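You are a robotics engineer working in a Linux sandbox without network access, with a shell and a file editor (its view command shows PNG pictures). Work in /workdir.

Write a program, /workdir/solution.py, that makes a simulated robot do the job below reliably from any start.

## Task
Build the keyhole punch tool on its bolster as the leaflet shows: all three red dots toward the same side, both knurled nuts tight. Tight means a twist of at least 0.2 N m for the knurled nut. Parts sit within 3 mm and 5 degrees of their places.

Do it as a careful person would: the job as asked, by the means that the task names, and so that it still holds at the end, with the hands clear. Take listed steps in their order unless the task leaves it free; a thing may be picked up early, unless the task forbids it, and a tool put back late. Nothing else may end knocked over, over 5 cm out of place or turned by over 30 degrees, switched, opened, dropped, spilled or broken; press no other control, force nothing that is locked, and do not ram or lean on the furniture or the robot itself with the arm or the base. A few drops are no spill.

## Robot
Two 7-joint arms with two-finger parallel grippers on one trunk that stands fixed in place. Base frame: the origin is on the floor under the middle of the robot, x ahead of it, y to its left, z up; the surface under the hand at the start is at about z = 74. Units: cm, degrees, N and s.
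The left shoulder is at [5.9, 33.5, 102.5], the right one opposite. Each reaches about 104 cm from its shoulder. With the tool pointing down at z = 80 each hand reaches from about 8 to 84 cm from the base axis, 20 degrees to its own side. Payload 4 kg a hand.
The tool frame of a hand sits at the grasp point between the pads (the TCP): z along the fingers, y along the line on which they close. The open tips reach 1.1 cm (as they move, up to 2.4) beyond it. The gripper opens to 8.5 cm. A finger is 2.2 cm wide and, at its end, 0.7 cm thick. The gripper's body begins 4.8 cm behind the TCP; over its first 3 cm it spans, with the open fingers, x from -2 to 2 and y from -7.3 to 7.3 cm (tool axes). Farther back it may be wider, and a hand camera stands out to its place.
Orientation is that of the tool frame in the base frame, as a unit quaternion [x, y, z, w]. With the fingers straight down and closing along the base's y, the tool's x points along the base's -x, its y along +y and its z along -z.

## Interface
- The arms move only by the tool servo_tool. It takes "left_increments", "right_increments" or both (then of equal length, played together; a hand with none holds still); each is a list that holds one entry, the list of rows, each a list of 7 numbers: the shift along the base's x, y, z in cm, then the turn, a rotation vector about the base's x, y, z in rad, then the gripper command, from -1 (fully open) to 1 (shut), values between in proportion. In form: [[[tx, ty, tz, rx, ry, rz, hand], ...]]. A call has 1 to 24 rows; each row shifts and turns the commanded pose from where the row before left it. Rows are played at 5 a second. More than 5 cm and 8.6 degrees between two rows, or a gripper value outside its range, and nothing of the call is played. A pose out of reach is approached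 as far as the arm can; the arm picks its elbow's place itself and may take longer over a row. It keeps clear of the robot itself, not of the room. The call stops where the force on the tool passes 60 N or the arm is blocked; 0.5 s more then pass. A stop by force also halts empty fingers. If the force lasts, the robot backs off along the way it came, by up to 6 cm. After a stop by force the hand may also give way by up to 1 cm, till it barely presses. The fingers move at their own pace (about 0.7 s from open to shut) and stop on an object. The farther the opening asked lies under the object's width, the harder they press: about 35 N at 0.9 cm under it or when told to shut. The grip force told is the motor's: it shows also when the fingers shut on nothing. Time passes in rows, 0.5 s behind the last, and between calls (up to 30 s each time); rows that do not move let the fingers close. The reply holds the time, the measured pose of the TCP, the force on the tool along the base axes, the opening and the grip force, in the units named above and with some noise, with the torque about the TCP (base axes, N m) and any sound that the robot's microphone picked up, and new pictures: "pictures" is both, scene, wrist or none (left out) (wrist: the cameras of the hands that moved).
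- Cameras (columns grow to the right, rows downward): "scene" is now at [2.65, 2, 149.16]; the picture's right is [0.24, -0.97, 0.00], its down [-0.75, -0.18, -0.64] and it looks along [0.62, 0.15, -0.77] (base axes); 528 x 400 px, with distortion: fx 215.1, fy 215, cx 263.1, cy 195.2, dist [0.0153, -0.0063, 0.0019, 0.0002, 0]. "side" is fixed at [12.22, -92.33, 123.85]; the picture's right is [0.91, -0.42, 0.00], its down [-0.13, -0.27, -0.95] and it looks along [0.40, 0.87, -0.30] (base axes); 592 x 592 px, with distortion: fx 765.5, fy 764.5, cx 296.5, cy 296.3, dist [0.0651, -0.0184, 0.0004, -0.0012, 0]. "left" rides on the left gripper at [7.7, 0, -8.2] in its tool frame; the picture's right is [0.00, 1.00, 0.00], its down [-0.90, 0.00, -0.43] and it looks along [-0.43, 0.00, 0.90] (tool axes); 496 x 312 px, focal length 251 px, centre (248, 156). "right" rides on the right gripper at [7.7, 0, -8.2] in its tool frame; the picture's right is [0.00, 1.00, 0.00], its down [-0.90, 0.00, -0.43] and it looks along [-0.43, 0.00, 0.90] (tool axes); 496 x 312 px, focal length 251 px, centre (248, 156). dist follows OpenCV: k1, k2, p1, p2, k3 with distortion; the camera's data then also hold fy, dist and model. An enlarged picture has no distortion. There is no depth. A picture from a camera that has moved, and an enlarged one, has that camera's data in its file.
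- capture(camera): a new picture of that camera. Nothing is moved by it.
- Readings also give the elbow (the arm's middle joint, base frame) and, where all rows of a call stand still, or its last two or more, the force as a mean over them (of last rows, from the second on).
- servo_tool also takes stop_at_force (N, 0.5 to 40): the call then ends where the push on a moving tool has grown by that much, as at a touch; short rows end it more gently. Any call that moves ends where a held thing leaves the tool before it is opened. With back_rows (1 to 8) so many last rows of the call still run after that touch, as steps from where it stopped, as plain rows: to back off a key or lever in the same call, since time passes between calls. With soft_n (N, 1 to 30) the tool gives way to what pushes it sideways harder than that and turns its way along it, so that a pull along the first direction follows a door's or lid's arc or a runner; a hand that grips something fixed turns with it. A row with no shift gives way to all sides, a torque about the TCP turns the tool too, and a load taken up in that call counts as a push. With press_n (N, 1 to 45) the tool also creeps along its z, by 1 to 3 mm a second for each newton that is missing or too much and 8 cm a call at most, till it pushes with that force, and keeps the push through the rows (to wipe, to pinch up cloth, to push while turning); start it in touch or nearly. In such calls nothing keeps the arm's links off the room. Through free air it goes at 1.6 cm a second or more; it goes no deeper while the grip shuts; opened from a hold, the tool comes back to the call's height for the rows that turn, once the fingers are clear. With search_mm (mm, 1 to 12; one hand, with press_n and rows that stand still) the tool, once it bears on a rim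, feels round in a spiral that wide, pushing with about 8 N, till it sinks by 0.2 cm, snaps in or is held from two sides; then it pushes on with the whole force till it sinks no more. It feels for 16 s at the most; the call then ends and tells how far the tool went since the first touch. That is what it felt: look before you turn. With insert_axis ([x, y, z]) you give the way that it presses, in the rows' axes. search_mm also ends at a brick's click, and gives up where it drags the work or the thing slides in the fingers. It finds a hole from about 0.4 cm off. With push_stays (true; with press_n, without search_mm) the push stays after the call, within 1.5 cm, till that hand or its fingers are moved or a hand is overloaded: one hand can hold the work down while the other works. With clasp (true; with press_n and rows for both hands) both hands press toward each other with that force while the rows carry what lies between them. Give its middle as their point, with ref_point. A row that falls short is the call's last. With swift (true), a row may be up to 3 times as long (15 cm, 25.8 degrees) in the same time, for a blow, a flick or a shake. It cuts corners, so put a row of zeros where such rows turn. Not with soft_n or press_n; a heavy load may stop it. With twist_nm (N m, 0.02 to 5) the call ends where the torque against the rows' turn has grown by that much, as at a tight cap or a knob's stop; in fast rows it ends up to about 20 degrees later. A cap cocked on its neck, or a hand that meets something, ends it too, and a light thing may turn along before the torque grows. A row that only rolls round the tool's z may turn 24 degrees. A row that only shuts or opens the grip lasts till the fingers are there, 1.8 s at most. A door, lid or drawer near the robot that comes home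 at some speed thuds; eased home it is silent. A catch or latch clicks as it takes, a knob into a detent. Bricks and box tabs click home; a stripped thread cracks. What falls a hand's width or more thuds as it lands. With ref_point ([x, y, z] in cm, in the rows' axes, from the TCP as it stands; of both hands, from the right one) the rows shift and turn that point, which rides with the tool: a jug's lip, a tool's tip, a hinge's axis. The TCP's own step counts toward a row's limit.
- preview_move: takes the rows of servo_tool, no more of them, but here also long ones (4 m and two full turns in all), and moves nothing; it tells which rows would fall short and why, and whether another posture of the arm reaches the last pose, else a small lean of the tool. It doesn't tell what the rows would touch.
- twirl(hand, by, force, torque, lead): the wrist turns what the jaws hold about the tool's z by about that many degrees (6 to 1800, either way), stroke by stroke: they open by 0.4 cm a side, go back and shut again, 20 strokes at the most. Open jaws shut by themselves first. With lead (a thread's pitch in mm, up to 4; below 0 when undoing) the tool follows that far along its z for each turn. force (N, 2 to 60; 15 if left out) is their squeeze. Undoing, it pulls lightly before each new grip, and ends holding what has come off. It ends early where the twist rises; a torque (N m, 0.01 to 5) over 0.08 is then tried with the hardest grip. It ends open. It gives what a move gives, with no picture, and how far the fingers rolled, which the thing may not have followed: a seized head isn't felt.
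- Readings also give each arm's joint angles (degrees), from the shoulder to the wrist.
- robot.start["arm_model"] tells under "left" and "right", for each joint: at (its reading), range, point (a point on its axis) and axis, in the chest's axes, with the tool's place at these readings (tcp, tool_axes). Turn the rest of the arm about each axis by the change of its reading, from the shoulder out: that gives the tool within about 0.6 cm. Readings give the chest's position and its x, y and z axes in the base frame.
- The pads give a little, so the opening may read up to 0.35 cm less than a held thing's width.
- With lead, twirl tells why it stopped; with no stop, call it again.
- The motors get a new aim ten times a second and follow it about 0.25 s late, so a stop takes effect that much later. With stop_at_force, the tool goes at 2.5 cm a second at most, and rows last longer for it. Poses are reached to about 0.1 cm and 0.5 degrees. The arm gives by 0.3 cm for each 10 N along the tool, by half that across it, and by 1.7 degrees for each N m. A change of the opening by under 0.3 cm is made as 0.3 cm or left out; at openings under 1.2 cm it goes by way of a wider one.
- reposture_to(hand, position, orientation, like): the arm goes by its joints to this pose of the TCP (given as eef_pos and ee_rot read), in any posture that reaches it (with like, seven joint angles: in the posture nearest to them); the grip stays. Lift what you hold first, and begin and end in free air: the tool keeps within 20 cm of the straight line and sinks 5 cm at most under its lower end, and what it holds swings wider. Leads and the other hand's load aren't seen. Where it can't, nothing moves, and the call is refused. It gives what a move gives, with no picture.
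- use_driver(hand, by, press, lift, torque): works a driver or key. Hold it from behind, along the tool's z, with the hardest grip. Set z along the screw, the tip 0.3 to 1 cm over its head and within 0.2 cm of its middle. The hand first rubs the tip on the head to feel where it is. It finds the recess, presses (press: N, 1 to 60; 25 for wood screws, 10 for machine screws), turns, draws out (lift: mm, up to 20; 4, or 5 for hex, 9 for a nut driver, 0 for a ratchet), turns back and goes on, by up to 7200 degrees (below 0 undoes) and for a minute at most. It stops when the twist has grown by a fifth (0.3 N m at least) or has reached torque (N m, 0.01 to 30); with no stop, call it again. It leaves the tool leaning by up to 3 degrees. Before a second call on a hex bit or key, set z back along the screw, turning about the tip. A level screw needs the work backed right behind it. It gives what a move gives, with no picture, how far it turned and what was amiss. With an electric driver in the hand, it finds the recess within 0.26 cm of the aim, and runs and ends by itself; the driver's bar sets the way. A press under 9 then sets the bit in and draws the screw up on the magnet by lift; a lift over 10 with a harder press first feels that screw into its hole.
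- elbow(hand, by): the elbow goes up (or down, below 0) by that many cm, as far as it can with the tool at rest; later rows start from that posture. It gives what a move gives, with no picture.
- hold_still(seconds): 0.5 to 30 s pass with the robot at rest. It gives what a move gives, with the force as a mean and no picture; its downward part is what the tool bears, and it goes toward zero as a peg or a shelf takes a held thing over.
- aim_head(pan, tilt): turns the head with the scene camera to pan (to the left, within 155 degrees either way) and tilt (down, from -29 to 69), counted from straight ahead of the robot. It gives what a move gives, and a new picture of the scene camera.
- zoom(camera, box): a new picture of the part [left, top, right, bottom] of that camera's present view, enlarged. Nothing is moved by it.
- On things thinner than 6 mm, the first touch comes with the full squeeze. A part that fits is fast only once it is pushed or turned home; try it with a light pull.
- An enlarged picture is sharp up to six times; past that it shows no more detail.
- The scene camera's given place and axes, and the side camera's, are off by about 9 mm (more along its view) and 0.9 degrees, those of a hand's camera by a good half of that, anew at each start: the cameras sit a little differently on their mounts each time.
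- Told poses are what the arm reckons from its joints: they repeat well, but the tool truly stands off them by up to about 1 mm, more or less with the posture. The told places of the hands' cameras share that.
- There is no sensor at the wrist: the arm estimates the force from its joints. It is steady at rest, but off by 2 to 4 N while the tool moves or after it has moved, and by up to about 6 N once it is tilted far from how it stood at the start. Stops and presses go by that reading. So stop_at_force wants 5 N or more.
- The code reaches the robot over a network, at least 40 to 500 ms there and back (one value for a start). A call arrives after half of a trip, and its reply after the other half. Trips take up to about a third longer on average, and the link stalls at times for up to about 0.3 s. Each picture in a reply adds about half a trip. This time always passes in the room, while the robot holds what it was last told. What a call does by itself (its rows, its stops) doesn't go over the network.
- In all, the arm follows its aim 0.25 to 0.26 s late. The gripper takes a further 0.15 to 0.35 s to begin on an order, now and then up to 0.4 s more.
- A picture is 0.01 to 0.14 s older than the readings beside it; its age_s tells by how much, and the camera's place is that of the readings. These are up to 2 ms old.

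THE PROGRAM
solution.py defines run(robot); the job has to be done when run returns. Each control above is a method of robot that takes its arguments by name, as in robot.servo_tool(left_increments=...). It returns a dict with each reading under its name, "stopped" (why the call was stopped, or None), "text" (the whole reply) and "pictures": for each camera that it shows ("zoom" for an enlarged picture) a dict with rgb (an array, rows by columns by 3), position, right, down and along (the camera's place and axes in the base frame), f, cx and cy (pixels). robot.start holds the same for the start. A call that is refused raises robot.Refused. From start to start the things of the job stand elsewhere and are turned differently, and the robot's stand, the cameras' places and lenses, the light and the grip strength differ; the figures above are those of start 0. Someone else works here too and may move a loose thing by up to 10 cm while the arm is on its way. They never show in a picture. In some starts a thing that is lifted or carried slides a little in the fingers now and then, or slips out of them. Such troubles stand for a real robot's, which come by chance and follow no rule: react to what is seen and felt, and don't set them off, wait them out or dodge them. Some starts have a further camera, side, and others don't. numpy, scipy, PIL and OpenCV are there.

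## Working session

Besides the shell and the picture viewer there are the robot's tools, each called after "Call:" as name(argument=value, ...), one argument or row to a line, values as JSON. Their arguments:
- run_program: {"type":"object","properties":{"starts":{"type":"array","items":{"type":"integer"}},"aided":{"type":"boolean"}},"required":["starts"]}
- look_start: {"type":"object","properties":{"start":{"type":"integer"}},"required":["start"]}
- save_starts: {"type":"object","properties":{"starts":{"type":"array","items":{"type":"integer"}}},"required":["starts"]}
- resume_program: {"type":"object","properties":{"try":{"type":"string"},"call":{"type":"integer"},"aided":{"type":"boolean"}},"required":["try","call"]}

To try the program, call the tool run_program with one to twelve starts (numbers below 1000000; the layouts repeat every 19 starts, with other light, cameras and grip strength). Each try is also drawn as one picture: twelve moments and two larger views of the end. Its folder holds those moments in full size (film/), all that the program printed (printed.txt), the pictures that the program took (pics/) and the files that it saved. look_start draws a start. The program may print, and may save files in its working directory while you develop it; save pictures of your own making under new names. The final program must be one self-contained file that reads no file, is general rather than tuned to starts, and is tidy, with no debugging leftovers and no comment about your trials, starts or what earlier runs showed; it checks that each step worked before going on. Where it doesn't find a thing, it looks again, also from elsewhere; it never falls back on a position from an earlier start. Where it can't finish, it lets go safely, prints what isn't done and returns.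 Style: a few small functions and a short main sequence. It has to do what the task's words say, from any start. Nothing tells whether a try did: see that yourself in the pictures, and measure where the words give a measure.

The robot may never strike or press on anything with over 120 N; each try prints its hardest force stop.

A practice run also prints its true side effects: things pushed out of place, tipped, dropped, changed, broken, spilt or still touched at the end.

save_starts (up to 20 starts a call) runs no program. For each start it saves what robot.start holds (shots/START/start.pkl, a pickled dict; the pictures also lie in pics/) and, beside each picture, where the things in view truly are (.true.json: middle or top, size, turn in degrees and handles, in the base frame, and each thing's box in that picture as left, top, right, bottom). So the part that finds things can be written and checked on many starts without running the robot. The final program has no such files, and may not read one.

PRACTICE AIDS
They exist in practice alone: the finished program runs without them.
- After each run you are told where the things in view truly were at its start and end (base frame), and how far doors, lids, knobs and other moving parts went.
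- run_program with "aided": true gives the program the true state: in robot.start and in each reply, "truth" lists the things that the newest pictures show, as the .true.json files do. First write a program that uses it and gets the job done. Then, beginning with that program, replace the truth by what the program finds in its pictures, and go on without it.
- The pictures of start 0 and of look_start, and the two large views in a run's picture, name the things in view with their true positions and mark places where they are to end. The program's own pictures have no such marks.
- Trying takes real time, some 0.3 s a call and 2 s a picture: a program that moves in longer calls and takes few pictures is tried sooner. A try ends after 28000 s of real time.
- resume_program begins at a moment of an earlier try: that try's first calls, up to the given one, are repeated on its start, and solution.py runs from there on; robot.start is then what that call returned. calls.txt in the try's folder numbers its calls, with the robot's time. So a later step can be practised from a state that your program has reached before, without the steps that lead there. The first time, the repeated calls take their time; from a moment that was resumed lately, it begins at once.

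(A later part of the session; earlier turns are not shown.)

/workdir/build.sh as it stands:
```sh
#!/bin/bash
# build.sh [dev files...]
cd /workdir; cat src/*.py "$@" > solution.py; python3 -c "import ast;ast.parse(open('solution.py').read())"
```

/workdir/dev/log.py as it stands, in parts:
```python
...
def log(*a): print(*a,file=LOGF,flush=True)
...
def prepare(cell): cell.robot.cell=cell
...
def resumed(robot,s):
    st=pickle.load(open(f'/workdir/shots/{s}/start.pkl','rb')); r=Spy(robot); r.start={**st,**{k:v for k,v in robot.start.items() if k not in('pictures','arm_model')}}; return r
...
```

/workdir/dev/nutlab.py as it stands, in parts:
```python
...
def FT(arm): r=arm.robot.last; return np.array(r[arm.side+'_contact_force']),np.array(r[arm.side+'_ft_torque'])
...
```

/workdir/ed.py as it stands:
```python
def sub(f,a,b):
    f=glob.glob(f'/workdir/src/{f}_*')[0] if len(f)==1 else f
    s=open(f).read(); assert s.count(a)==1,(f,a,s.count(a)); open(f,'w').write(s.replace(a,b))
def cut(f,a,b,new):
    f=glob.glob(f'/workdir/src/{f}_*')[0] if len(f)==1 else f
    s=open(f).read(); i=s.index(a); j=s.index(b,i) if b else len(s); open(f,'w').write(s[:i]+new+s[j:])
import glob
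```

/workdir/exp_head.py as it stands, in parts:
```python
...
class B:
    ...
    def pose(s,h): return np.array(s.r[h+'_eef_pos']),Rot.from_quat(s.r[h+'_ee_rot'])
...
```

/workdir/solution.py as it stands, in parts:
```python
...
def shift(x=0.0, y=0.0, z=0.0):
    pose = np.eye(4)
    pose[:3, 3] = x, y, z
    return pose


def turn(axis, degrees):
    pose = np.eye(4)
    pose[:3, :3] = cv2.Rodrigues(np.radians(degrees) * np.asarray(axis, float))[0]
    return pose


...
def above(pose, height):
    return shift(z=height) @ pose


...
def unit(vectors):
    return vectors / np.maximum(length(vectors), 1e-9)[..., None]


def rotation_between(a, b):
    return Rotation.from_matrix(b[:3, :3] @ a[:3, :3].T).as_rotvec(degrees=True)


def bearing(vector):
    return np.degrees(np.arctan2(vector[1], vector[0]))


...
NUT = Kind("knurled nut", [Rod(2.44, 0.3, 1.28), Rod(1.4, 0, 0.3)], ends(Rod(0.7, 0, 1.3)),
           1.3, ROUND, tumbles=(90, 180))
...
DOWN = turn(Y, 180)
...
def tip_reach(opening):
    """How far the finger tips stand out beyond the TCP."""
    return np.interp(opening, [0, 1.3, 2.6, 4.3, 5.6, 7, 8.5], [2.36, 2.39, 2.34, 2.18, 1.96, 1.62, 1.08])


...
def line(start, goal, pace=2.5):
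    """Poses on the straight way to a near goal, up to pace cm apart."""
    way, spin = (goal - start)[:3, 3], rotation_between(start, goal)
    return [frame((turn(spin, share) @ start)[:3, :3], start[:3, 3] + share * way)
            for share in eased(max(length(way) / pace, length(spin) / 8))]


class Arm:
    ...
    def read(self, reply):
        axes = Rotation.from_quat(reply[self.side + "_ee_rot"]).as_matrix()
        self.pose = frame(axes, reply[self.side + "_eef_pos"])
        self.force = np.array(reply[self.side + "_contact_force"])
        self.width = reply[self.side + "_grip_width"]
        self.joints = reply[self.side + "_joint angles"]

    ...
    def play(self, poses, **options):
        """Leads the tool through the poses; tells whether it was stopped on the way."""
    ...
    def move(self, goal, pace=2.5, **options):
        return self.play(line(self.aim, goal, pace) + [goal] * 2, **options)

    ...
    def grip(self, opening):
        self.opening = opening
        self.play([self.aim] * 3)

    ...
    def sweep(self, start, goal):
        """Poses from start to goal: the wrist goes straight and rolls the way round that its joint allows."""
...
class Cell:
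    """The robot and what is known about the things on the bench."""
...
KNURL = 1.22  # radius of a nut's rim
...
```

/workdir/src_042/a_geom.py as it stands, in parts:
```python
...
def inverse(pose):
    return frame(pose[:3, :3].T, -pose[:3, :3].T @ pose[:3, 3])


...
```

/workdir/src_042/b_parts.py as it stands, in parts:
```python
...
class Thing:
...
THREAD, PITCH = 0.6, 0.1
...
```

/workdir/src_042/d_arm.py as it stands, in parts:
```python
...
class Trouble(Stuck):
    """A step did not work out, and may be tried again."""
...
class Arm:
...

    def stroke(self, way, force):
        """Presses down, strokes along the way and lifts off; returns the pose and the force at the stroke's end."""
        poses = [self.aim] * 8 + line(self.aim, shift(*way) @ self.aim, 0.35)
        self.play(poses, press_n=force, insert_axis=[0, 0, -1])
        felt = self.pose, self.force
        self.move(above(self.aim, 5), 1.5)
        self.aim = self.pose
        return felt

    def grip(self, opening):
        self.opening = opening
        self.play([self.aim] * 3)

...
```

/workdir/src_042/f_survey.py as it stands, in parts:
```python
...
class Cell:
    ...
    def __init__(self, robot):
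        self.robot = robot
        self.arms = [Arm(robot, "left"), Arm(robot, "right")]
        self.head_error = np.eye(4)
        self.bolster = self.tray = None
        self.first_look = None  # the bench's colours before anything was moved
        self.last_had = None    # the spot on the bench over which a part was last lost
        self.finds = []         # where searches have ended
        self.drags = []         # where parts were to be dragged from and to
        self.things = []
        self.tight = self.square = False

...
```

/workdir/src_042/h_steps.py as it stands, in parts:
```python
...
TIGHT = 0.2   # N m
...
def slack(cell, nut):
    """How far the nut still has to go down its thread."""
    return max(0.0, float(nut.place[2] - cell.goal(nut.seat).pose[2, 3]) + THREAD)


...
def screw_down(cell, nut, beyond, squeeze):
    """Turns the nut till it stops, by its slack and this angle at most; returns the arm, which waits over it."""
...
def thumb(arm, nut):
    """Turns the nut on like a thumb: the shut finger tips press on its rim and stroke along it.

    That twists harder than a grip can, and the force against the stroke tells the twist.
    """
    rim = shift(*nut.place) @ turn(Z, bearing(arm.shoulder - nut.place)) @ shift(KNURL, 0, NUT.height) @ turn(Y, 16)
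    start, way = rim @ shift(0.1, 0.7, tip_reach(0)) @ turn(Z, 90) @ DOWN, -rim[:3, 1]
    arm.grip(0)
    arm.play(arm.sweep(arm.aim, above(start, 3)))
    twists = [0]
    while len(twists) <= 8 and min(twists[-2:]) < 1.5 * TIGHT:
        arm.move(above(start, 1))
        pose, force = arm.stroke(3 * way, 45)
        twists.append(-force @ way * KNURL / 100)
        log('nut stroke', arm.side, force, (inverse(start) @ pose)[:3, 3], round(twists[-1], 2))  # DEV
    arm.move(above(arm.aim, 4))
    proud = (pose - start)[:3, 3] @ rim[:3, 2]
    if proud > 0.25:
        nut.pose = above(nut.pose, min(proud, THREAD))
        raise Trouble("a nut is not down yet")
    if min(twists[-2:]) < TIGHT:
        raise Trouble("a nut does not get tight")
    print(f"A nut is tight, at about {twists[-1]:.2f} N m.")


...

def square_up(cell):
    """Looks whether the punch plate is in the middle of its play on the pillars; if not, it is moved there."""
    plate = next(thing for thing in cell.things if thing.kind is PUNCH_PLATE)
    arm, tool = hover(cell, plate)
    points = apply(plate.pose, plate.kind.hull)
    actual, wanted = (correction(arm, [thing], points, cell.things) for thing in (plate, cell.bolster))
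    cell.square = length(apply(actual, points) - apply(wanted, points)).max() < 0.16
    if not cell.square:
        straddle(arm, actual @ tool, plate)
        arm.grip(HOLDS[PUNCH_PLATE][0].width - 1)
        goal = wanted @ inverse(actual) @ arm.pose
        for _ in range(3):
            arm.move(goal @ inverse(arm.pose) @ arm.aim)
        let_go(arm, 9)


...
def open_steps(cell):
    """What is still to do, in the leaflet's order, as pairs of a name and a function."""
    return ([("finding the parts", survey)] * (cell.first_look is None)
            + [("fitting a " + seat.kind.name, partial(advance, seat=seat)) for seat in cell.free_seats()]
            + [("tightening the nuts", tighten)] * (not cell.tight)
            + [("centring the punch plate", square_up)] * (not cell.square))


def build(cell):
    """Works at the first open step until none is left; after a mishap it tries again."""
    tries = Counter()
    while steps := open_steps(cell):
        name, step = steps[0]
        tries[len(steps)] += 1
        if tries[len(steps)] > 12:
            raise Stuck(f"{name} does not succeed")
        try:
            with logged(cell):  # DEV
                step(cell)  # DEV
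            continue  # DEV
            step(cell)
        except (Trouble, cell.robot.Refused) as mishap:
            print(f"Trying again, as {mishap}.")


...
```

Call:
run_program(
  starts=[58,59,60,61,62,63,64,65,66,67],
)

```text
start 58: the program ran to its end; ended at 1385 s after 426 calls; force stops 1, the hardest at 60 N; side effects: none; picture: runs/042_start58/film.png
truly, at the start (base frame, cm): keyhole die middle [59.3, -25.2, 77.9], turned -90.0 degrees; keyhole punch middle [48.0, -28.7, 76.5], turned 175.0 degrees; stripper plate middle [41.4, 14.5, 74.4], turned -25.0 degrees; punch plate middle [60.5, 29.5, 75.9], turned -78.0 degrees; shank plate middle [71.4, 25.0, 75.9], turned 69.0 degrees; guide pillar middle [73.7, -13.6, 79.0], turned -90.0 degrees; round die middle [59.3, -13.6, 77.9], turned -90.0 degrees; stock guide middle [48.8, -3.2, 74.5], turned -82.0 degrees; die spring middle [66.5, -13.6, 78.3], turned -90.0 degrees; round punch middle [86.5, -30.7, 76.5], turned 90.0 degrees; guide pillar middle [73.7, -19.4, 79.0], turned -90.0 degrees; round die middle [59.3, -19.4, 77.9], turned -90.0 degrees; stock guide middle [77.6, 5.5, 74.5], turned 92.0 degrees; die spring middle [66.5, -19.4, 78.3], turned -90.0 degrees; round punch middle [52.6, -12.7, 76.5], turned 153.0 degrees; knurled nut middle [59.3, -31.0, 77.4], turned -90.0 degrees
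truly, at the end (base frame, cm): keyhole die middle [63.0, 4.5, 76.5], turned -90.0 degrees; keyhole punch middle [63.1, 4.6, 80.9], turned -90.0 degrees; stripper plate middle [63.0, 4.6, 78.3], turned -90.0 degrees; punch plate middle [63.0, 4.5, 83.6], turned -90.0 degrees; shank plate middle [63.1, 4.5, 85.3], turned 90.0 degrees; guide pillar middle [63.0, 12.8, 79.1], turned -56.0 degrees; round die middle [63.0, 7.7, 76.5], turned -15.0 degrees; stock guide middle [63.0, -0.7, 77.3], turned -90.0 degrees; die spring middle [63.0, 12.8, 80.2], turned -60.0 degrees; round punch middle [63.0, 1.3, 80.9], turned -180.0 degrees; guide pillar middle [63.0, -3.6, 79.1], turned -79.0 degrees; round die middle [63.0, 1.3, 76.5], turned -14.0 degrees; stock guide middle [63.0, 9.8, 77.3], turned 90.0 degrees; die spring middle [63.1, -3.6, 80.2], turned -75.0 degrees; round punch middle [63.0, 7.7, 80.9], turned 121.0 degrees; knurled nut middle [63.0, -0.7, 84.8], turned -77.0 degrees
Trying again, as the stripper plate slipped out of the fingers.
A nut is tight, at about 0.35 N m.
A nut is tight, at about 0.23 N m.

start 59: the program ran to its end; ended at 1476 s after 418 calls; force stops 1, the hardest at 64 N; side effects: none; picture: runs/042_start59/film.png
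truly, at the start (base frame, cm): keyhole die middle [55.1, -35.9, 77.9], turned -88.0 degrees; keyhole punch middle [41.8, -30.5, 76.5], turned 13.0 degrees; stripper plate middle [42.5, 12.8, 74.4], turned -101.0 degrees; punch plate middle [55.8, 24.0, 75.9], turned -81.0 degrees; shank plate middle [67.8, 15.7, 75.9], turned 178.0 degrees; guide pillar middle [69.1, -23.8, 79.0], turned -88.0 degrees; round die middle [54.7, -24.3, 77.9], turned -88.0 degrees; stock guide middle [44.9, -4.8, 74.5], turned -78.0 degrees; die spring middle [61.9, -24.1, 78.3], turned -88.0 degrees; round punch middle [73.8, -15.4, 76.5], turned 100.0 degrees; guide pillar middle [69.3, -29.6, 79.0], turned -88.0 degrees; round die middle [54.9, -30.1, 77.9], turned -88.0 degrees; stock guide middle [66.4, 8.2, 74.5], turned -91.0 degrees; die spring middle [62.1, -29.9, 78.3], turned -88.0 degrees; round punch middle [43.9, -15.6, 76.5], turned 8.0 degrees; knurled nut middle [55.3, -41.7, 77.4], turned -88.0 degrees
truly, at the end (base frame, cm): keyhole die middle [58.0, -5.5, 76.5], turned -90.0 degrees; keyhole punch middle [58.0, -5.5, 80.9], turned -90.0 degrees; stripper plate middle [58.0, -5.4, 78.3], turned -90.0 degrees; punch plate middle [58.0, -5.5, 83.6], turned -90.0 degrees; shank plate middle [58.0, -5.5, 85.3], turned 90.0 degrees; guide pillar middle [58.0, 2.8, 79.1], turned -56.0 degrees; round die middle [58.0, -2.3, 76.5], turned -15.0 degrees; stock guide middle [58.0, -10.6, 77.3], turned -90.0 degrees; die spring middle [58.1, 2.8, 80.2], turned -146.0 degrees; round punch middle [58.0, -2.3, 80.9], turned 160.0 degrees; guide pillar middle [58.0, -13.6, 79.1], turned -79.0 degrees; round die middle [58.0, -8.7, 76.5], turned 0.0 degrees; stock guide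 middle [58.0, -0.2, 77.3], turned -90.0 degrees; die spring middle [58.0, -13.6, 80.2], turned -75.0 degrees; round punch middle [58.0, -8.7, 80.9], turned 54.0 degrees; knurled nut middle [58.0, -10.7, 84.8], turned -56.0 degrees
Trying again, as the fingers missed the die spring.
A nut is tight, at about 0.36 N m.
A nut is tight, at about 0.34 N m.

start 60: the program ran to its end; ended at 1295 s after 383 calls; force stops 0; side effects: none; picture: runs/042_start60/film.png
truly, at the start (base frame, cm): keyhole die middle [51.6, -25.3, 77.9], turned -100.0 degrees; keyhole punch middle [38.6, -13.1, 76.5], turned -12.0 degrees; stripper plate middle [34.9, 28.7, 74.4], turned 33.0 degrees; punch plate middle [58.2, 27.7, 75.9], turned -88.0 degrees; shank plate middle [74.4, 27.1, 75.9], turned 130.0 degrees; guide pillar middle [67.8, -16.4, 79.0], turned -100.0 degrees; round die middle [53.7, -13.9, 77.9], turned -100.0 degrees; stock guide middle [75.9, -11.6, 74.5], turned -12.0 degrees; die spring middle [60.8, -15.1, 78.3], turned -100.0 degrees; round punch middle [44.6, -4.1, 76.5], turned -138.0 degrees; guide pillar middle [66.8, -22.1, 79.0], turned -100.0 degrees; round die middle [52.6, -19.6, 77.9], turned -100.0 degrees; stock guide middle [71.0, 9.8, 74.5], turned 72.0 degrees; die spring middle [59.7, -20.8, 78.3], turned -100.0 degrees; round punch middle [81.2, -29.7, 76.5], turned 60.0 degrees; knurled nut middle [50.6, -31.0, 77.4], turned -100.0 degrees
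truly, at the end (base frame, cm): keyhole die middle [58.0, 4.5, 76.5], turned -90.0 degrees; keyhole punch middle [58.0, 4.5, 80.9], turned -90.0 degrees; stripper plate middle [58.0, 4.6, 78.3], turned -90.0 degrees; punch plate middle [58.0, 4.5, 83.6], turned -90.0 degrees; shank plate middle [58.0, 4.5, 85.3], turned 89.0 degrees; guide pillar middle [58.0, 12.8, 79.1], turned -79.0 degrees; round die middle [58.0, 7.7, 76.5], turned -30.0 degrees; stock guide middle [58.0, -0.7, 77.3], turned 90.0 degrees; die spring middle [58.0, 12.8, 80.2], turned -76.0 degrees; round punch middle [58.0, 7.7, 80.9], turned -167.0 degrees; guide pillar middle [58.0, -3.6, 79.1], turned -79.0 degrees; round die middle [58.0, 1.3, 76.5], turned -30.0 degrees; stock guide middle [58.0, 9.7, 77.3], turned 90.0 degrees; die spring middle [57.9, -3.6, 80.2], turned -90.0 degrees; round punch middle [58.0, 1.3, 80.9], turned 150.0 degrees; knurled nut middle [58.0, -0.7, 84.8], turned -108.0 degrees
A nut is tight, at about 0.33 N m.
A nut is tight, at about 0.31 N m.

start 61: the program ran to its end; ended at 1390 s after 412 calls; force stops 0; side effects: none; picture: runs/042_start61/film.png
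truly, at the start (base frame, cm): keyhole die middle [54.9, -20.6, 77.9], turned -97.0 degrees; keyhole punch middle [83.8, -14.2, 76.5], turned -116.0 degrees; stripper plate middle [47.0, 33.0, 74.4], turned 121.0 degrees; punch plate middle [61.8, 32.7, 75.9], turned 105.0 degrees; shank plate middle [75.9, 44.7, 75.9], turned -97.0 degrees; guide pillar middle [70.5, -10.8, 79.0], turned -97.0 degrees; round die middle [56.2, -9.1, 77.9], turned -97.0 degrees; stock guide middle [73.6, 28.6, 74.5], turned 144.0 degrees; die spring middle [63.4, -9.9, 78.3], turned -97.0 degrees; round punch middle [42.8, -2.4, 76.5], turned -18.0 degrees; guide pillar middle [69.9, -16.5, 79.0], turned -97.0 degrees; round die middle [55.6, -14.8, 77.9], turned -97.0 degrees; stock guide middle [70.5, 9.2, 74.5], turned -45.0 degrees; die spring middle [62.7, -15.7, 78.3], turned -97.0 degrees; round punch middle [38.7, -12.7, 76.5], turned 119.0 degrees; knurled nut middle [54.2, -26.4, 77.4], turned -97.0 degrees
truly, at the end (base frame, cm): keyhole die middle [58.0, 9.6, 76.5], turned -90.0 degrees; keyhole punch middle [58.0, 9.6, 80.9], turned -91.0 degrees; stripper plate middle [58.1, 9.6, 78.3], turned 90.0 degrees; punch plate middle [58.0, 9.6, 83.6], turned 90.0 degrees; shank plate middle [58.0, 9.6, 85.3], turned 90.0 degrees; guide pillar middle [58.0, 17.7, 79.1], turned -78.0 degrees; round die middle [58.0, 12.7, 76.5], turned -158.0 degrees; stock guide middle [58.0, 14.7, 77.3], turned 90.0 degrees; die spring middle [58.1, 17.7, 80.2], turned -74.0 degrees; round punch middle [58.0, 12.8, 80.9], turned -44.0 degrees; guide pillar middle [58.0, 1.4, 79.1], turned -78.0 degrees; round die middle [58.0, 6.3, 76.5], turned -30.0 degrees; stock guide middle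 [58.0, 4.3, 77.3], turned -90.0 degrees; die spring middle [58.1, 1.4, 80.2], turned -90.0 degrees; round punch middle [58.0, 6.4, 80.9], turned 103.0 degrees; knurled nut middle [58.0, 4.4, 84.8], turned -91.0 degrees
A nut is tight, at about 0.24 N m.
A nut is tight, at about 0.22 N m.

start 62: the program ran to its end; ended at 1437 s after 448 calls; force stops 0; side effects: none; picture: runs/042_start62/film.png
truly, at the start (base frame, cm): keyhole die middle [56.9, -24.2, 77.9], turned -83.0 degrees; keyhole punch middle [42.3, -21.5, 76.5], turned 68.0 degrees; stripper plate middle [35.3, 22.3, 74.4], turned -55.0 degrees; punch plate middle [52.4, 29.0, 75.9], turned -120.0 degrees; shank plate middle [67.2, 21.8, 75.9], turned 112.0 degrees; guide pillar middle [69.8, -11.0, 79.0], turned -83.0 degrees; round die middle [55.5, -12.7, 77.9], turned -83.0 degrees; stock guide middle [75.3, 9.4, 74.5], turned 33.0 degrees; die spring middle [62.6, -11.9, 78.3], turned -83.0 degrees; round punch middle [47.1, -22.8, 76.5], turned 150.0 degrees; guide pillar middle [70.5, -16.8, 79.0], turned -83.0 degrees; round die middle [56.2, -18.5, 77.9], turned -83.0 degrees; stock guide middle [44.1, -0.2, 74.5], turned 175.0 degrees; die spring middle [63.3, -17.6, 78.3], turned -83.0 degrees; round punch middle [75.5, -0.8, 76.5], turned -1.0 degrees; knurled nut middle [57.6, -30.0, 77.4], turned -83.0 degrees
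truly, at the end (base frame, cm): keyhole die middle [58.0, 4.5, 76.5], turned -90.0 degrees; keyhole punch middle [57.9, 4.6, 80.9], turned -90.0 degrees; stripper plate middle [58.0, 4.6, 78.3], turned -90.0 degrees; punch plate middle [57.9, 4.6, 83.6], turned 90.0 degrees; shank plate middle [57.9, 4.6, 85.3], turned 90.0 degrees; guide pillar middle [58.0, 12.8, 79.1], turned -56.0 degrees; round die middle [58.0, 7.7, 76.5], turned -15.0 degrees; stock guide middle [58.0, 9.7, 77.3], turned -90.0 degrees; die spring middle [58.0, 12.8, 80.2], turned -106.0 degrees; round punch middle [57.9, 1.4, 80.9], turned -150.0 degrees; guide pillar middle [58.0, -3.6, 79.1], turned -78.0 degrees; round die middle [58.0, 1.3, 76.5], turned -15.0 degrees; stock guide middle [58.0, -0.7, 77.3], turned -90.0 degrees; die spring middle [58.0, -3.6, 80.2], turned -74.0 degrees; round punch middle [57.9, 7.8, 80.9], turned 44.0 degrees; knurled nut middle [57.9, -0.6, 84.8], turned -85.0 degrees
Trying again, as the stock guide slipped out of the fingers.
Trying again, as the die spring is not where it was seen.
A nut is tight, at about 0.32 N m.
A nut is tight, at about 0.33 N m.

start 63: the program ran to its end; ended at 1628 s after 467 calls; force stops 0; side effects: none; picture: runs/042_start63/film.png
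truly, at the start (base frame, cm): keyhole die middle [53.4, -24.7, 77.9], turned -92.0 degrees; keyhole punch middle [70.1, -1.2, 76.5], turned 71.0 degrees; stripper plate middle [52.4, 32.9, 74.4], turned 94.0 degrees; punch plate middle [66.3, 31.7, 75.9], turned -65.0 degrees; shank plate middle [43.1, 16.0, 75.9], turned 3.0 degrees; guide pillar middle [68.1, -13.6, 79.0], turned -92.0 degrees; round die middle [53.7, -13.1, 77.9], turned -92.0 degrees; stock guide middle [71.7, 13.0, 74.5], turned 2.0 degrees; die spring middle [60.9, -13.3, 78.3], turned -92.0 degrees; round punch middle [78.6, -23.8, 76.5], turned 76.0 degrees; guide pillar middle [67.9, -19.4, 79.0], turned -92.0 degrees; round die middle [53.5, -18.9, 77.9], turned -92.0 degrees; stock guide middle [39.4, 1.7, 74.5], turned -28.0 degrees; die spring middle [60.7, -19.1, 78.3], turned -92.0 degrees; round punch middle [79.2, -19.8, 76.5], turned 118.0 degrees; knurled nut middle [53.2, -30.5, 77.4], turned -92.0 degrees
truly, at the end (base frame, cm): keyhole die middle [58.0, 4.5, 76.5], turned -89.0 degrees; keyhole punch middle [58.0, 4.6, 80.9], turned -90.0 degrees; stripper plate middle [58.0, 4.6, 78.3], turned 90.0 degrees; punch plate middle [58.0, 4.6, 83.6], turned -90.0 degrees; shank plate middle [58.0, 4.6, 85.3], turned -91.0 degrees; guide pillar middle [58.0, 12.8, 79.1], turned -56.0 degrees; round die middle [58.0, 7.7, 76.5], turned 121.0 degrees; stock guide middle [58.0, 9.7, 77.3], turned -90.0 degrees; die spring middle [58.0, 12.9, 80.2], turned -60.0 degrees; round punch middle [58.0, 1.4, 80.9], turned 150.0 degrees; guide pillar middle [58.0, -3.6, 79.1], turned -79.0 degrees; round die middle [58.0, 1.3, 76.5], turned -15.0 degrees; stock guide middle [58.0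, -0.7, 77.3], turned -90.0 degrees; die spring middle [58.0, -3.5, 80.2], turned -76.0 degrees; round punch middle [58.0, 7.8, 80.9], turned 177.0 degrees; knurled nut middle [58.0, -0.6, 84.8], turned -77.0 degrees
Trying again, as the round die slipped out of the fingers.
Trying again, as the round punch slipped out of the fingers.
Trying again, as the knurled nut slipped out of the fingers.
A nut is tight, at about 0.30 N m.
A nut is tight, at about 0.37 N m.

start 64: the program ran to its end; ended at 4133 s after 991 calls; force stops 1, the hardest at 60 N; side effects: none; picture: runs/042_start64/film.png
truly, at the start (base frame, cm): keyhole die middle [50.8, -21.9, 77.9], turned -90.0 degrees; keyhole punch middle [79.4, -1.7, 76.5], turned 80.0 degrees; stripper plate middle [51.7, 12.1, 74.4], turned 88.0 degrees; punch plate middle [45.5, 37.6, 75.9], turned 12.0 degrees; shank plate middle [63.9, 34.9, 75.9], turned -64.0 degrees; guide pillar middle [65.3, -10.4, 79.0], turned -90.0 degrees; round die middle [50.9, -10.3, 77.9], turned -90.0 degrees; stock guide middle [73.9, 3.6, 74.5], turned -175.0 degrees; die spring middle [58.1, -10.3, 78.3], turned -90.0 degrees; round punch middle [83.5, -32.4, 76.5], turned 137.0 degrees; guide pillar middle [65.2, -16.2, 79.0], turned -90.0 degrees; round die middle [50.8, -16.1, 77.9], turned -90.0 degrees; stock guide middle [44.9, -1.8, 74.5], turned 74.0 degrees; die spring middle [58.0, -16.1, 78.3], turned -90.0 degrees; round punch middle [79.8, -5.6, 76.5], turned 180.0 degrees; knurled nut middle [50.7, -27.7, 77.4], turned -90.0 degrees
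truly, at the end (base frame, cm): keyhole die middle [63.0, 9.5, 76.5], turned -90.0 degrees; keyhole punch middle [63.3, 9.6, 80.9], turned -89.0 degrees; stripper plate middle [63.1, 9.6, 78.3], turned 90.0 degrees; punch plate middle [63.2, 9.6, 83.6], turned -90.0 degrees; shank plate middle [63.3, 9.6, 85.3], turned -90.0 degrees; guide pillar middle [63.1, 17.7, 79.1], turned -79.0 degrees; round die middle [63.0, 12.7, 76.5], turned -77.0 degrees; stock guide middle [63.0, 14.7, 77.3], turned 90.0 degrees; die spring middle [63.2, 17.8, 80.2], turned -55.0 degrees; round punch middle [63.2, 6.4, 80.9], turned -129.0 degrees; guide pillar middle [63.1, 1.4, 79.1], turned -79.0 degrees; round die middle [63.0, 6.3, 76.5], turned -135.0 degrees; stock guide middle [63.0, 4.3, 77.3], turned 90.0 degrees; die spring middle [63.2, 1.4, 80.2], turned -71.0 degrees; round punch middle [63.2, 12.8, 80.9], turned -123.0 degrees; knurled nut middle [63.3, 4.4, 84.8], turned -125.0 degrees
Trying again, as the round die is not where it was seen.
A nut is tight, at about 0.34 N m.
Trying again, as a nut does not get tight.
A nut is tight, at about 0.38 N m.
Trying again, as a nut does not get tight.
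A nut is tight, at about 0.35 N m.
Trying again, as a nut does not get tight.
A nut is tight, at about 0.35 N m.
Trying again, as a nut does not get tight.
A nut is tight, at about 0.35 N m.
Trying again, as a nut does not get tight.
A nut is tight, at about 0.33 N m.
Trying again, as a nut does not get tight.
A nut is tight, at about 0.35 N m.
Trying again, as a nut does not get tight.
A nut is tight, at about 0.34 N m.
Trying again, as a nut does not get tight.
A nut is tight, at about 0.34 N m.
Trying again, as a nut does not get tight.
A nut is tight, at about 0.36 N m.
Trying again, as a nut does not get tight.
A nut is tight, at about 0.35 N m.
Trying again, as a nut does not get tight.
A nut is tight, at about 0.34 N m.
Trying again, as a nut does not get tight.
Stopped, as tightening the nuts does not succeed. Not done: tightening the nuts, centring the punch plate.

start 65: the program ran to its end; ended at 1378 s after 389 calls; force stops 0; side effects: none; picture: runs/042_start65/film.png
truly, at the start (base frame, cm): keyhole die middle [58.4, -15.8, 77.9], turned -88.0 degrees; keyhole punch middle [43.1, 6.3, 76.5], turned -95.0 degrees; stripper plate middle [53.3, 44.3, 74.4], turned -7.0 degrees; punch plate middle [72.2, 16.8, 75.9], turned 100.0 degrees; shank plate middle [77.1, 41.0, 75.9], turned -9.0 degrees; guide pillar middle [72.4, -3.8, 79.0], turned -88.0 degrees; round die middle [58.0, -4.2, 77.9], turned -88.0 degrees; stock guide middle [43.2, 16.6, 74.5], turned -124.0 degrees; die spring middle [65.2, -4.0, 78.3], turned -88.0 degrees; round punch middle [49.7, -15.3, 76.5], turned 9.0 degrees; guide pillar middle [72.6, -9.6, 79.0], turned -88.0 degrees; round die middle [58.2, -10.0, 77.9], turned -88.0 degrees; stock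 guide middle [78.5, 18.1, 74.5], turned 1.0 degrees; die spring middle [65.4, -9.8, 78.3], turned -88.0 degrees; round punch middle [49.7, 8.3, 76.5], turned -172.0 degrees; knurled nut middle [58.5, -21.6, 77.4], turned -88.0 degrees
truly, at the end (base frame, cm): keyhole die middle [58.0, 14.5, 76.5], turned -90.0 degrees; keyhole punch middle [58.0, 14.5, 80.9], turned -90.0 degrees; stripper plate middle [58.0, 14.6, 78.3], turned -90.0 degrees; punch plate middle [58.0, 14.5, 83.6], turned 90.0 degrees; shank plate middle [57.9, 14.5, 85.3], turned -90.0 degrees; guide pillar middle [58.0, 22.7, 79.1], turned -79.0 degrees; round die middle [58.0, 17.7, 76.5], turned -135.0 degrees; stock guide middle [58.0, 9.3, 77.3], turned -90.0 degrees; die spring middle [58.1, 22.8, 80.2], turned -75.0 degrees; round punch middle [57.9, 11.3, 80.9], turned -22.0 degrees; guide pillar middle [58.0, 6.3, 79.1], turned -79.0 degrees; round die middle [58.0, 11.3, 76.5], turned -30.0 degrees; stock guide middle [58.0, 19.7, 77.3], turned -90.0 degrees; die spring middle [58.0, 6.4, 80.2], turned -74.0 degrees; round punch middle [57.9, 17.7, 80.9], turned 143.0 degrees; knurled nut middle [58.0, 9.3, 84.8], turned -77.0 degrees
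A nut is tight, at about 0.30 N m.
A nut is tight, at about 0.35 N m.

start 66: the program ran to its end; ended at 1326 s after 387 calls; force stops 0; side effects: none; picture: runs/042_start66/film.png
truly, at the start (base frame, cm): keyhole die middle [59.0, -25.7, 77.9], turned -88.0 degrees; keyhole punch middle [42.0, -24.9, 76.5], turned 84.0 degrees; stripper plate middle [36.4, 24.4, 74.4], turned 48.0 degrees; punch plate middle [53.2, 32.9, 75.9], turned -63.0 degrees; shank plate middle [77.3, 38.6, 75.9], turned -149.0 degrees; guide pillar middle [73.0, -13.7, 79.0], turned -88.0 degrees; round die middle [58.6, -14.1, 77.9], turned -88.0 degrees; stock guide middle [66.9, 7.3, 74.5], turned 165.0 degrees; die spring middle [65.8, -13.9, 78.3], turned -88.0 degrees; round punch middle [69.6, -34.7, 76.5], turned 78.0 degrees; guide pillar middle [73.2, -19.5, 79.0], turned -88.0 degrees; round die middle [58.8, -19.9, 77.9], turned -88.0 degrees; stock guide middle [73.1, -1.9, 74.5], turned -18.0 degrees; die spring middle [66.0, -19.7, 78.3], turned -88.0 degrees; round punch middle [78.6, 0.3, 76.5], turned -29.0 degrees; knurled nut middle [59.1, -31.5, 77.4], turned -88.0 degrees
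truly, at the end (base frame, cm): keyhole die middle [58.0, 4.5, 76.5], turned -90.0 degrees; keyhole punch middle [58.0, 4.6, 80.9], turned -90.0 degrees; stripper plate middle [58.0, 4.6, 78.3], turned 90.0 degrees; punch plate middle [58.0, 4.6, 83.6], turned -90.0 degrees; shank plate middle [57.9, 4.5, 85.3], turned 90.0 degrees; guide pillar middle [58.0, 12.8, 79.1], turned -56.0 degrees; round die middle [58.0, 7.7, 76.5], turned -15.0 degrees; stock guide middle [58.0, 9.7, 77.3], turned 90.0 degrees; die spring middle [58.1, 12.8, 80.2], turned -59.0 degrees; round punch middle [57.9, 1.4, 80.9], turned 153.0 degrees; guide pillar middle [58.0, -3.6, 79.1], turned -79.0 degrees; round die middle [58.0, 1.3, 76.5], turned -15.0 degrees; stock guide middle [58.0, -0.7, 77.3], turned -90.0 degrees; die spring middle [58.1, -3.6, 80.2], turned -74.0 degrees; round punch middle [57.9, 7.8, 80.9], turned 15.0 degrees; knurled nut middle [58.0, -0.6, 84.8], turned -88.0 degrees
A nut is tight, at about 0.33 N m.
A nut is tight, at about 0.35 N m.

start 67: the program ran to its end; ended at 4281 s after 958 calls; force stops 1, the hardest at 62 N; side effects: none; picture: runs/042_start67/film.png
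truly, at the start (base frame, cm): keyhole die middle [56.5, -17.7, 77.9], turned -91.0 degrees; keyhole punch middle [52.0, -20.6, 76.5], turned 2.0 degrees; stripper plate middle [48.9, 34.5, 74.4], turned -135.0 degrees; punch plate middle [69.8, 34.8, 75.9], turned 42.0 degrees; shank plate middle [47.9, 16.0, 75.9], turned 151.0 degrees; guide pillar middle [71.0, -6.2, 79.0], turned -91.0 degrees; round die middle [56.6, -6.1, 77.9], turned -91.0 degrees; stock guide middle [44.4, 6.2, 74.5], turned 52.0 degrees; die spring middle [63.8, -6.2, 78.3], turned -91.0 degrees; round punch middle [79.7, 7.9, 76.5], turned -159.0 degrees; guide pillar middle [70.9, -12.0, 79.0], turned -91.0 degrees; round die middle [56.5, -11.9, 77.9], turned -91.0 degrees; stock guide middle [84.3, -23.8, 74.5], turned 66.0 degrees; die spring middle [63.7, -12.0, 78.3], turned -91.0 degrees; round punch middle [45.8, -10.5, 76.5], turned -126.0 degrees; knurled nut middle [56.4, -23.5, 77.4], turned -91.0 degrees
truly, at the end (base frame, cm): keyhole die middle [63.0, 9.5, 76.5], turned -90.0 degrees; keyhole punch middle [63.3, 9.6, 80.9], turned -90.0 degrees; stripper plate middle [63.1, 9.6, 78.3], turned 90.0 degrees; punch plate middle [63.3, 9.6, 83.6], turned -90.0 degrees; shank plate middle [63.3, 9.6, 85.3], turned 90.0 degrees; guide pillar middle [63.1, 17.7, 79.1], turned -79.0 degrees; round die middle [63.0, 12.7, 76.5], turned -150.0 degrees; stock guide middle [63.0, 14.7, 77.3], turned 90.0 degrees; die spring middle [63.2, 17.8, 80.2], turned -72.0 degrees; round punch middle [63.2, 12.8, 80.9], turned 124.0 degrees; guide pillar middle [63.1, 1.3, 79.1], turned -79.0 degrees; round die middle [63.0, 6.3, 76.5], turned -135.0 degrees; stock guide middle [63.0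, 4.3, 77.3], turned 90.0 degrees; die spring middle [63.2, 1.4, 80.2], turned -75.0 degrees; round punch middle [63.2, 6.4, 80.9], turned -155.0 degrees; knurled nut middle [63.3, 4.4, 84.8], turned -109.0 degrees
A nut is tight, at about 0.34 N m.
Trying again, as a nut does not get tight.
A nut is tight, at about 0.35 N m.
Trying again, as a nut does not get tight.
A nut is tight, at about 0.35 N m.
Trying again, as a nut does not get tight.
A nut is tight, at about 0.37 N m.
Trying again, as a nut does not get tight.
A nut is tight, at about 0.35 N m.
Trying again, as a nut does not get tight.
A nut is tight, at about 0.38 N m.
Trying again, as a nut does not get tight.
A nut is tight, at about 0.35 N m.
Trying again, as a nut does not get tight.
A nut is tight, at about 0.37 N m.
Trying again, as a nut does not get tight.
A nut is tight, at about 0.36 N m.
Trying again, as a nut does not get tight.
A nut is tight, at about 0.35 N m.
Trying again, as a nut does not get tight.
A nut is tight, at about 0.35 N m.
Trying again, as a nut does not get tight.
A nut is tight, at about 0.36 N m.
Trying again, as a nut does not get tight.
Stopped, as tightening the nuts does not succeed. Not done: tightening the nuts, centring the punch plate.
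```

```bash
cd /workdir
for s in 64 61 58; do echo $s; grep twirl runs/042_start$s/calls.txt | head -9 | tr '\n' ';'; echo; done; awk '$1>=352 && $1<=392' runs/042_start64/calls.txt | awk '{printf "%s %.1f %s; ", $1, $2-p, substr($4,1,2); p=$2}'
```

```text
64
350 832.8 s twirl;351 892.5 s twirl;352 948.6 s twirl;359 1024.0 s twirl;360 1083.5 s twirl;361 1146.7 s twirl;368 1213.1 s twirl;387 1322.0 s twirl;421 1474.8 s twirl;
61
313 784.0 s twirl;314 843.6 s twirl;315 889.8 s twirl;323 971.7 s twirl;324 1030.9 s twirl;325 1076.2 s twirl;333 1149.0 s twirl;367 1277.2 s twirl;
58
334 836.0 s twirl;335 895.5 s twirl;336 952.4 s twirl;344 1033.9 s twirl;345 1093.6 s twirl;346 1157.4 s twirl;353 1185.3 s twirl;370 1244.7 s twirl;
352 948.6 tw; 353 1.8 se; 354 1.5 se; 355 1.2 se; 356 3.0 se; 357 0.0 zo; 358 4.4 se; 359 63.5 tw; 360 59.5 tw; 361 63.2 tw; 362 1.7 se; 363 1.7 se; 364 1.6 se; 365 2.6 se; 366 0.1 zo; 367 4.3 se; 368 54.4 tw; 369 1.7 se; 370 5.4 se; 371 1.5 se; 372 1.8 se; 373 3.6 se; 374 1.5 se; 375 4.4 se; 376 2.1 se; 377 1.8 se; 378 4.3 se; 379 2.2 se; 380 1.7 se; 381 4.4 se; 382 2.1 se; 383 1.8 se; 384 5.9 se; 385 0.0 zo; 386 4.4 se; 387 58.3 tw; 388 1.8 se; 389 1.6 se; 390 1.1 se; 391 1.8 se; 392 3.7 se; 
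```

```bash
cd /workdir && cat > dev/e19.py <<'EOF'

def run(robot):
    robot=resumed(robot,4); cell=Cell(robot); prepare(cell)
    arm=min(cell.arms,key=lambda a:a.pose[2,3]); arm.opening=arm.width
    place=np.r_[arm.pose[:2,3],84.2]; log('X',arm.side,place,robot.start[arm.side+'_elbow'],arm.joints); arm.grip(0)
    rim=shift(*place)@turn(Z,bearing(arm.shoulder-place))@shift(KNURL,0,NUT.height)@turn(Y,16)
    start,way=rim@shift(.1,.7,tip_reach(0))@turn(Z,90)@DOWN,-rim[:3,1]; out=unit(rim[:3,0]*(1,1,0))
    def say(tag):
        F,T=FT(arm); d=(arm.pose-start)[:3,3]; log('X',tag,f"t{d@way:.2f} r{d@out:.2f} z{d[2]:.2f} Ft{-F@way:.1f} Fr{F@out:.1f} Fz{F[2]}",rotation_between(start,arm.pose).round(1),robot.last[arm.side+'_elbow'],np.round(arm.joints),arm.robot.last['stopped'] or '')
    arm.play(arm.sweep(arm.aim,above(start,3)))
    def trial(n):
        arm.move(above(start,1))
        arm.play([arm.aim]*8+line(arm.aim,shift(*n*way)@arm.aim,.35),press_n=45,insert_axis=[0,0,-1]); say(n)
        arm.move(above(arm.aim,5),1.5); arm.aim=arm.pose
    say('over')
    for n in (.01,1.5,3,3,4.4): trial(n)
    arm.move(above(start,3)); arm.read(robot.elbow(hand=arm.side,by=25)); arm.aim=arm.pose; say('elbow')
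    for n in (.01,3,3): trial(n)
    robot.capture(camera=arm.side)
EOF
./build.sh dev/log.py dev/nutlab.py dev/e19.py
```

```text
(no output)
```

Call:
resume_program(
  try="042_start64",
  call=390,
  aided=true,
)

```text
start 64: the program ran to its end; ended at 1398 s after 29 calls; force stops 0; side effects: none; picture: runs/043_start64/film.png
truly, at the start (base frame, cm): keyhole die middle [50.8, -21.9, 77.9], turned -90.0 degrees; keyhole punch middle [79.4, -1.7, 76.5], turned 80.0 degrees; stripper plate middle [51.7, 12.1, 74.4], turned 88.0 degrees; punch plate middle [45.5, 37.6, 75.9], turned 12.0 degrees; shank plate middle [63.9, 34.9, 75.9], turned -64.0 degrees; guide pillar middle [65.3, -10.4, 79.0], turned -90.0 degrees; round die middle [50.9, -10.3, 77.9], turned -90.0 degrees; stock guide middle [73.9, 3.6, 74.5], turned -175.0 degrees; die spring middle [58.1, -10.3, 78.3], turned -90.0 degrees; round punch middle [83.5, -32.4, 76.5], turned 137.0 degrees; guide pillar middle [65.2, -16.2, 79.0], turned -90.0 degrees; round die middle [50.8, -16.1, 77.9], turned -90.0 degrees; stock guide middle [44.9, -1.8, 74.5], turned 74.0 degrees; die spring middle [58.0, -16.1, 78.3], turned -90.0 degrees; round punch middle [79.8, -5.6, 76.5], turned 180.0 degrees; knurled nut middle [50.7, -27.7, 77.4], turned -90.0 degrees
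truly, at the end (base frame, cm): keyhole die middle [63.0, 9.5, 76.5], turned -90.0 degrees; keyhole punch middle [63.2, 9.7, 80.9], turned -89.0 degrees; stripper plate middle [63.1, 9.6, 78.3], turned 90.0 degrees; punch plate middle [63.2, 9.7, 83.6], turned -90.0 degrees; shank plate middle [63.2, 9.6, 85.3], turned -90.0 degrees; guide pillar middle [63.1, 17.8, 79.1], turned -79.0 degrees; round die middle [63.0, 12.7, 76.5], turned -77.0 degrees; stock guide middle [63.0, 14.7, 77.3], turned 90.0 degrees; die spring middle [63.1, 17.8, 80.2], turned -59.0 degrees; round punch middle [63.2, 6.5, 80.9], turned -132.0 degrees; guide pillar middle [63.1, 1.4, 79.1], turned -79.0 degrees; round die middle [63.0, 6.3, 76.5], turned -135.0 degrees; stock guide middle [63.0, 4.3, 77.3], turned 90.0 degrees; die spring middle [63.1, 1.4, 80.2], turned -75.0 degrees; round punch middle [63.2, 12.9, 80.9], turned -120.0 degrees; knurled nut middle [63.2, 4.5, 84.8], turned -94.0 degrees
```

```bash
cd /workdir; grep "^X" runs/043_start64/log.txt | sed 's/  */ /g' | cut -c1-220
```

```text
X left [63.11 4.49 84.2 ] [36.39, 19.19, 128.0] [25.4, 52.6, -2.8, 50.7, 2.3, 77.0, 2.6]
X over t0.03 r0.07 z2.98 Ft0.3 Fr-1.7 Fz0.5 [ 0.3 -0.3 -0.4] [26.99, 17.29, 135.42] [ 38. 38. 18. 82. -16. 46. -78.] 
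X 0.01 t-0.00 r-0.14 z0.03 Ft1.3 Fr16.8 Fz45.6 [-0.2 -1.7 -0.1] [27.9, 16.78, 134.62] [ 38. 40. 17. 85. -17. 40. -77.] 
X 1.5 t0.11 r-0.43 z0.06 Ft14.6 Fr12.2 Fz44.6 [-1.3 -1.6 -0.6] [28.4, 17.4, 134.5] [ 36. 40. 16. 85. -18. 39. -75.] 
X 3 t0.64 r-0.39 z0.07 Ft-0.9 Fr3.0 Fz3.4 [-2.5 -1.2 -1.3] [28.79, 18.5, 134.71] [ 34. 40. 14. 85. -19. 39. -73.] stopped in row 19 (left hand): the arm was blocked (hand on something outside); the commanded pose is now 
X 3 t0.76 r-0.47 z0.05 Ft22.9 Fr11.1 Fz43.6 [-2.6 -0.9 -1.4] [29.09, 18.61, 134.6] [ 33. 40. 14. 85. -19. 40. -73.] 
X 4.4 t2.91 r-0.73 z-0.19 Ft14.2 Fr6.3 Fz41.6 [-2.8 -1.6 -1.1] [29.81, 19.7, 134.49] [ 30. 40. 13. 85. -20. 38. -70.] 
X elbow t1.08 r-0.05 z3.44 Ft-0.2 Fr0.3 Fz0.1 [ 0.5 -0.5 0.6] [27.2, 17.8, 135.5] [ 37. 38. 18. 81. -15. 47. -78.] 
X 0.01 t-0.07 r-0.23 z-0.05 Ft0.9 Fr16.1 Fz44.3 [-0.1 -1.8 0.3] [27.91, 16.7, 134.5] [ 38. 40. 17. 85. -16. 39. -78.] 
X 3 t0.59 r-0.49 z0.11 Ft-1.0 Fr-1.4 Fz0.6 [-2.6 -1.2 -1.4] [28.91, 18.6, 134.69] [ 33. 40. 14. 85. -19. 39. -73.] stopped in row 19 (left hand): the arm was blocked (hand on something outside); the commanded pose is now
X 3 t0.62 r-0.42 z0.08 Ft-2.0 Fr4.5 Fz3.8 [-2.3 -0.8 -1.3] [28.9, 18.6, 134.7] [ 33. 40. 14. 85. -18. 40. -74.] stopped in row 19 (left hand): the arm was blocked (hand on something outside); the commanded pose is now th
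```

```bash
cd /workdir
python3 - <<'EOF'
from ed import *
cut('d','    def stroke(self, way, force):','    def grip(self, opening):','''    def stroke(self, way, press):
        """Presses down, strokes along the way and lifts off.

        Returns the pose and the force at the stroke's end, and whether the stroke was stopped.
        """
        poses = [self.aim] * 8 + line(self.aim, shift(*way) @ self.aim, 0.35)
        stopped = self.play(poses, press_n=press, insert_axis=[0, 0, -1])
        felt = self.pose, self.force, stopped
        self.move(above(self.aim, 5), 1.5)
        self.aim = self.pose
        return felt

''')
cut('h','    twists = [0]\n','def square_up(cell):','''    twists, press = [0, 0], 40
    for _ in range(10):
        arm.move(above(start, 1))
        pose, force, stopped = arm.stroke(3 * way, press)
        twists = sorted(twists + [-force @ way * KNURL / 100])[-2:]
        log('nut stroke', arm.side, press, force, (inverse(start) @ pose)[:3, 3], round(-force @ way * KNURL / 100, 2), stopped)  # DEV
        press = press - 5 if stopped else min(press + 2, 45)
        if min(twists) > 1.5 * TIGHT:
            break
    arm.move(above(start, 5))
    proud = (pose - start)[:3, 3] @ rim[:3, 2]
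    if proud > 0.25:
        nut.pose = above(nut.pose, min(proud, THREAD))
        raise Trouble("a nut is not down yet")
    if min(twists) < TIGHT:
        raise Trouble("a nut does not get tight")
    print(f"A nut is tight, at about {min(twists):.2f} N m.")


def tighten(cell):
    """Runs both nuts down, so that the shank plate stays level, and then tightens them."""
    nuts = [thing for thing in cell.things if thing.kind is NUT and thing not in cell.tight]
    cell.square = False
    for nut in nuts:
        if slack(cell, nut) > PITCH:
            screw_down(cell, nut, 0, 15)
    for nut in reversed(nuts):
        thumb(screw_down(cell, nut, 540, 60), nut)
        cell.tight.append(nut)


''')
sub('h','''            + [("tightening the nuts", tighten)] * (not cell.tight)
            + [("centring the punch plate", square_up)] * (not cell.square))''','''            + [("centring the punch plate", square_up)] * (not cell.square)
            + [("tightening the nuts", tighten)] * (len(cell.tight) < 2))''')
sub('h','''        tries[len(steps)] += 1
        if tries[len(steps)] > 12:''','''        tries[name, len(steps)] += 1
        if tries[name, len(steps)] > 12:''')
sub('f','''        self.things = []
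        self.tight = self.square = False''','''        self.tight = []         # the nuts that are tight
        self.square = True      # whether the punch plate is taken to sit in the middle of its play
        self.things = []''')
EOF
cat > dev/e20.py <<'EOF'

def run(robot):
    robot=resumed(robot,4); cell=Cell(robot); prepare(cell)
    arm=min(cell.arms,key=lambda a:a.pose[2,3]); arm.opening=arm.width
    place=np.r_[arm.pose[:2,3],84.2]; log('X',arm.side,place); nut=Thing(NUT,shift(*place))
    with suppress(Trouble): thumb(arm,nut)
    rim=shift(*place)@turn(Z,bearing(arm.shoulder-place))@shift(KNURL,0,NUT.height)@turn(Y,16)
    start,way=rim@shift(.1,.7,tip_reach(0))@turn(Z,90)@DOWN,-rim[:3,1]; out=unit(rim[:3,0]*(1,1,0))
    def say(tag):
        F,T=FT(arm); d=(arm.pose-start)[:3,3]; log('X',tag,f"t{d@way:.2f} r{d@out:.2f} z{d[2]:.2f} Ft{-F@way:.1f} Fr{F@out:.1f} Fz{F[2]}",(arm.robot.last['stopped'] or '')[:60])
    say('free')
    for n in (.01,1.5,2,2.5,3):
        arm.move(above(start,1))
        arm.play([arm.aim]*8+line(arm.aim,shift(*n*way)@arm.aim,.35),press_n=42,insert_axis=[0,0,-1]); say(n)
        arm.move(above(arm.aim,5),1.5); arm.aim=arm.pose
    say('free'); robot.capture(camera=arm.side)
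EOF
./build.sh dev/log.py dev/nutlab.py dev/e20.py
```

```text
(no output)
```

Call:
resume_program(
  try="042_start64",
  call=390,
)

```text
start 64: the program ran to its end; ended at 1438 s after 43 calls; force stops 0; side effects: none; picture: runs/044_start64/film.png
truly, at the start (base frame, cm): keyhole die middle [50.8, -21.9, 77.9], turned -90.0 degrees; keyhole punch middle [79.4, -1.7, 76.5], turned 80.0 degrees; stripper plate middle [51.7, 12.1, 74.4], turned 88.0 degrees; punch plate middle [45.5, 37.6, 75.9], turned 12.0 degrees; shank plate middle [63.9, 34.9, 75.9], turned -64.0 degrees; guide pillar middle [65.3, -10.4, 79.0], turned -90.0 degrees; round die middle [50.9, -10.3, 77.9], turned -90.0 degrees; stock guide middle [73.9, 3.6, 74.5], turned -175.0 degrees; die spring middle [58.1, -10.3, 78.3], turned -90.0 degrees; round punch middle [83.5, -32.4, 76.5], turned 137.0 degrees; guide pillar middle [65.2, -16.2, 79.0], turned -90.0 degrees; round die middle [50.8, -16.1, 77.9], turned -90.0 degrees; stock guide middle [44.9, -1.8, 74.5], turned 74.0 degrees; die spring middle [58.0, -16.1, 78.3], turned -90.0 degrees; round punch middle [79.8, -5.6, 76.5], turned 180.0 degrees; knurled nut middle [50.7, -27.7, 77.4], turned -90.0 degrees
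truly, at the end (base frame, cm): keyhole die middle [63.0, 9.5, 76.5], turned -90.0 degrees; keyhole punch middle [63.3, 9.7, 80.9], turned -90.0 degrees; stripper plate middle [63.1, 9.6, 78.3], turned 90.0 degrees; punch plate middle [63.2, 9.7, 83.6], turned -90.0 degrees; shank plate middle [63.3, 9.6, 85.3], turned -90.0 degrees; guide pillar middle [63.1, 17.8, 79.1], turned -79.0 degrees; stock guide middle [63.0, 14.7, 77.3], turned 90.0 degrees; die spring middle [63.2, 17.7, 80.2], turned -59.0 degrees; round punch middle [63.2, 6.5, 80.9], turned -132.0 degrees; guide pillar middle [63.1, 1.4, 79.1], turned -79.0 degrees; stock guide middle [63.0, 4.3, 77.3], turned 90.0 degrees; die spring middle [63.2, 1.4, 80.2], turned -75.0 degrees; round punch middle [63.2, 12.9, 80.9], turned -120.0 degrees; knurled nut middle [63.2, 4.5, 84.8], turned -97.0 degrees; knurled nut middle [63.2, 14.9, 84.8], turned -105.0 degrees; board of tool parts middle [58.0, -19.0, 75.4], turned -90.0 degrees
A nut is tight, at about 0.32 N m.
```

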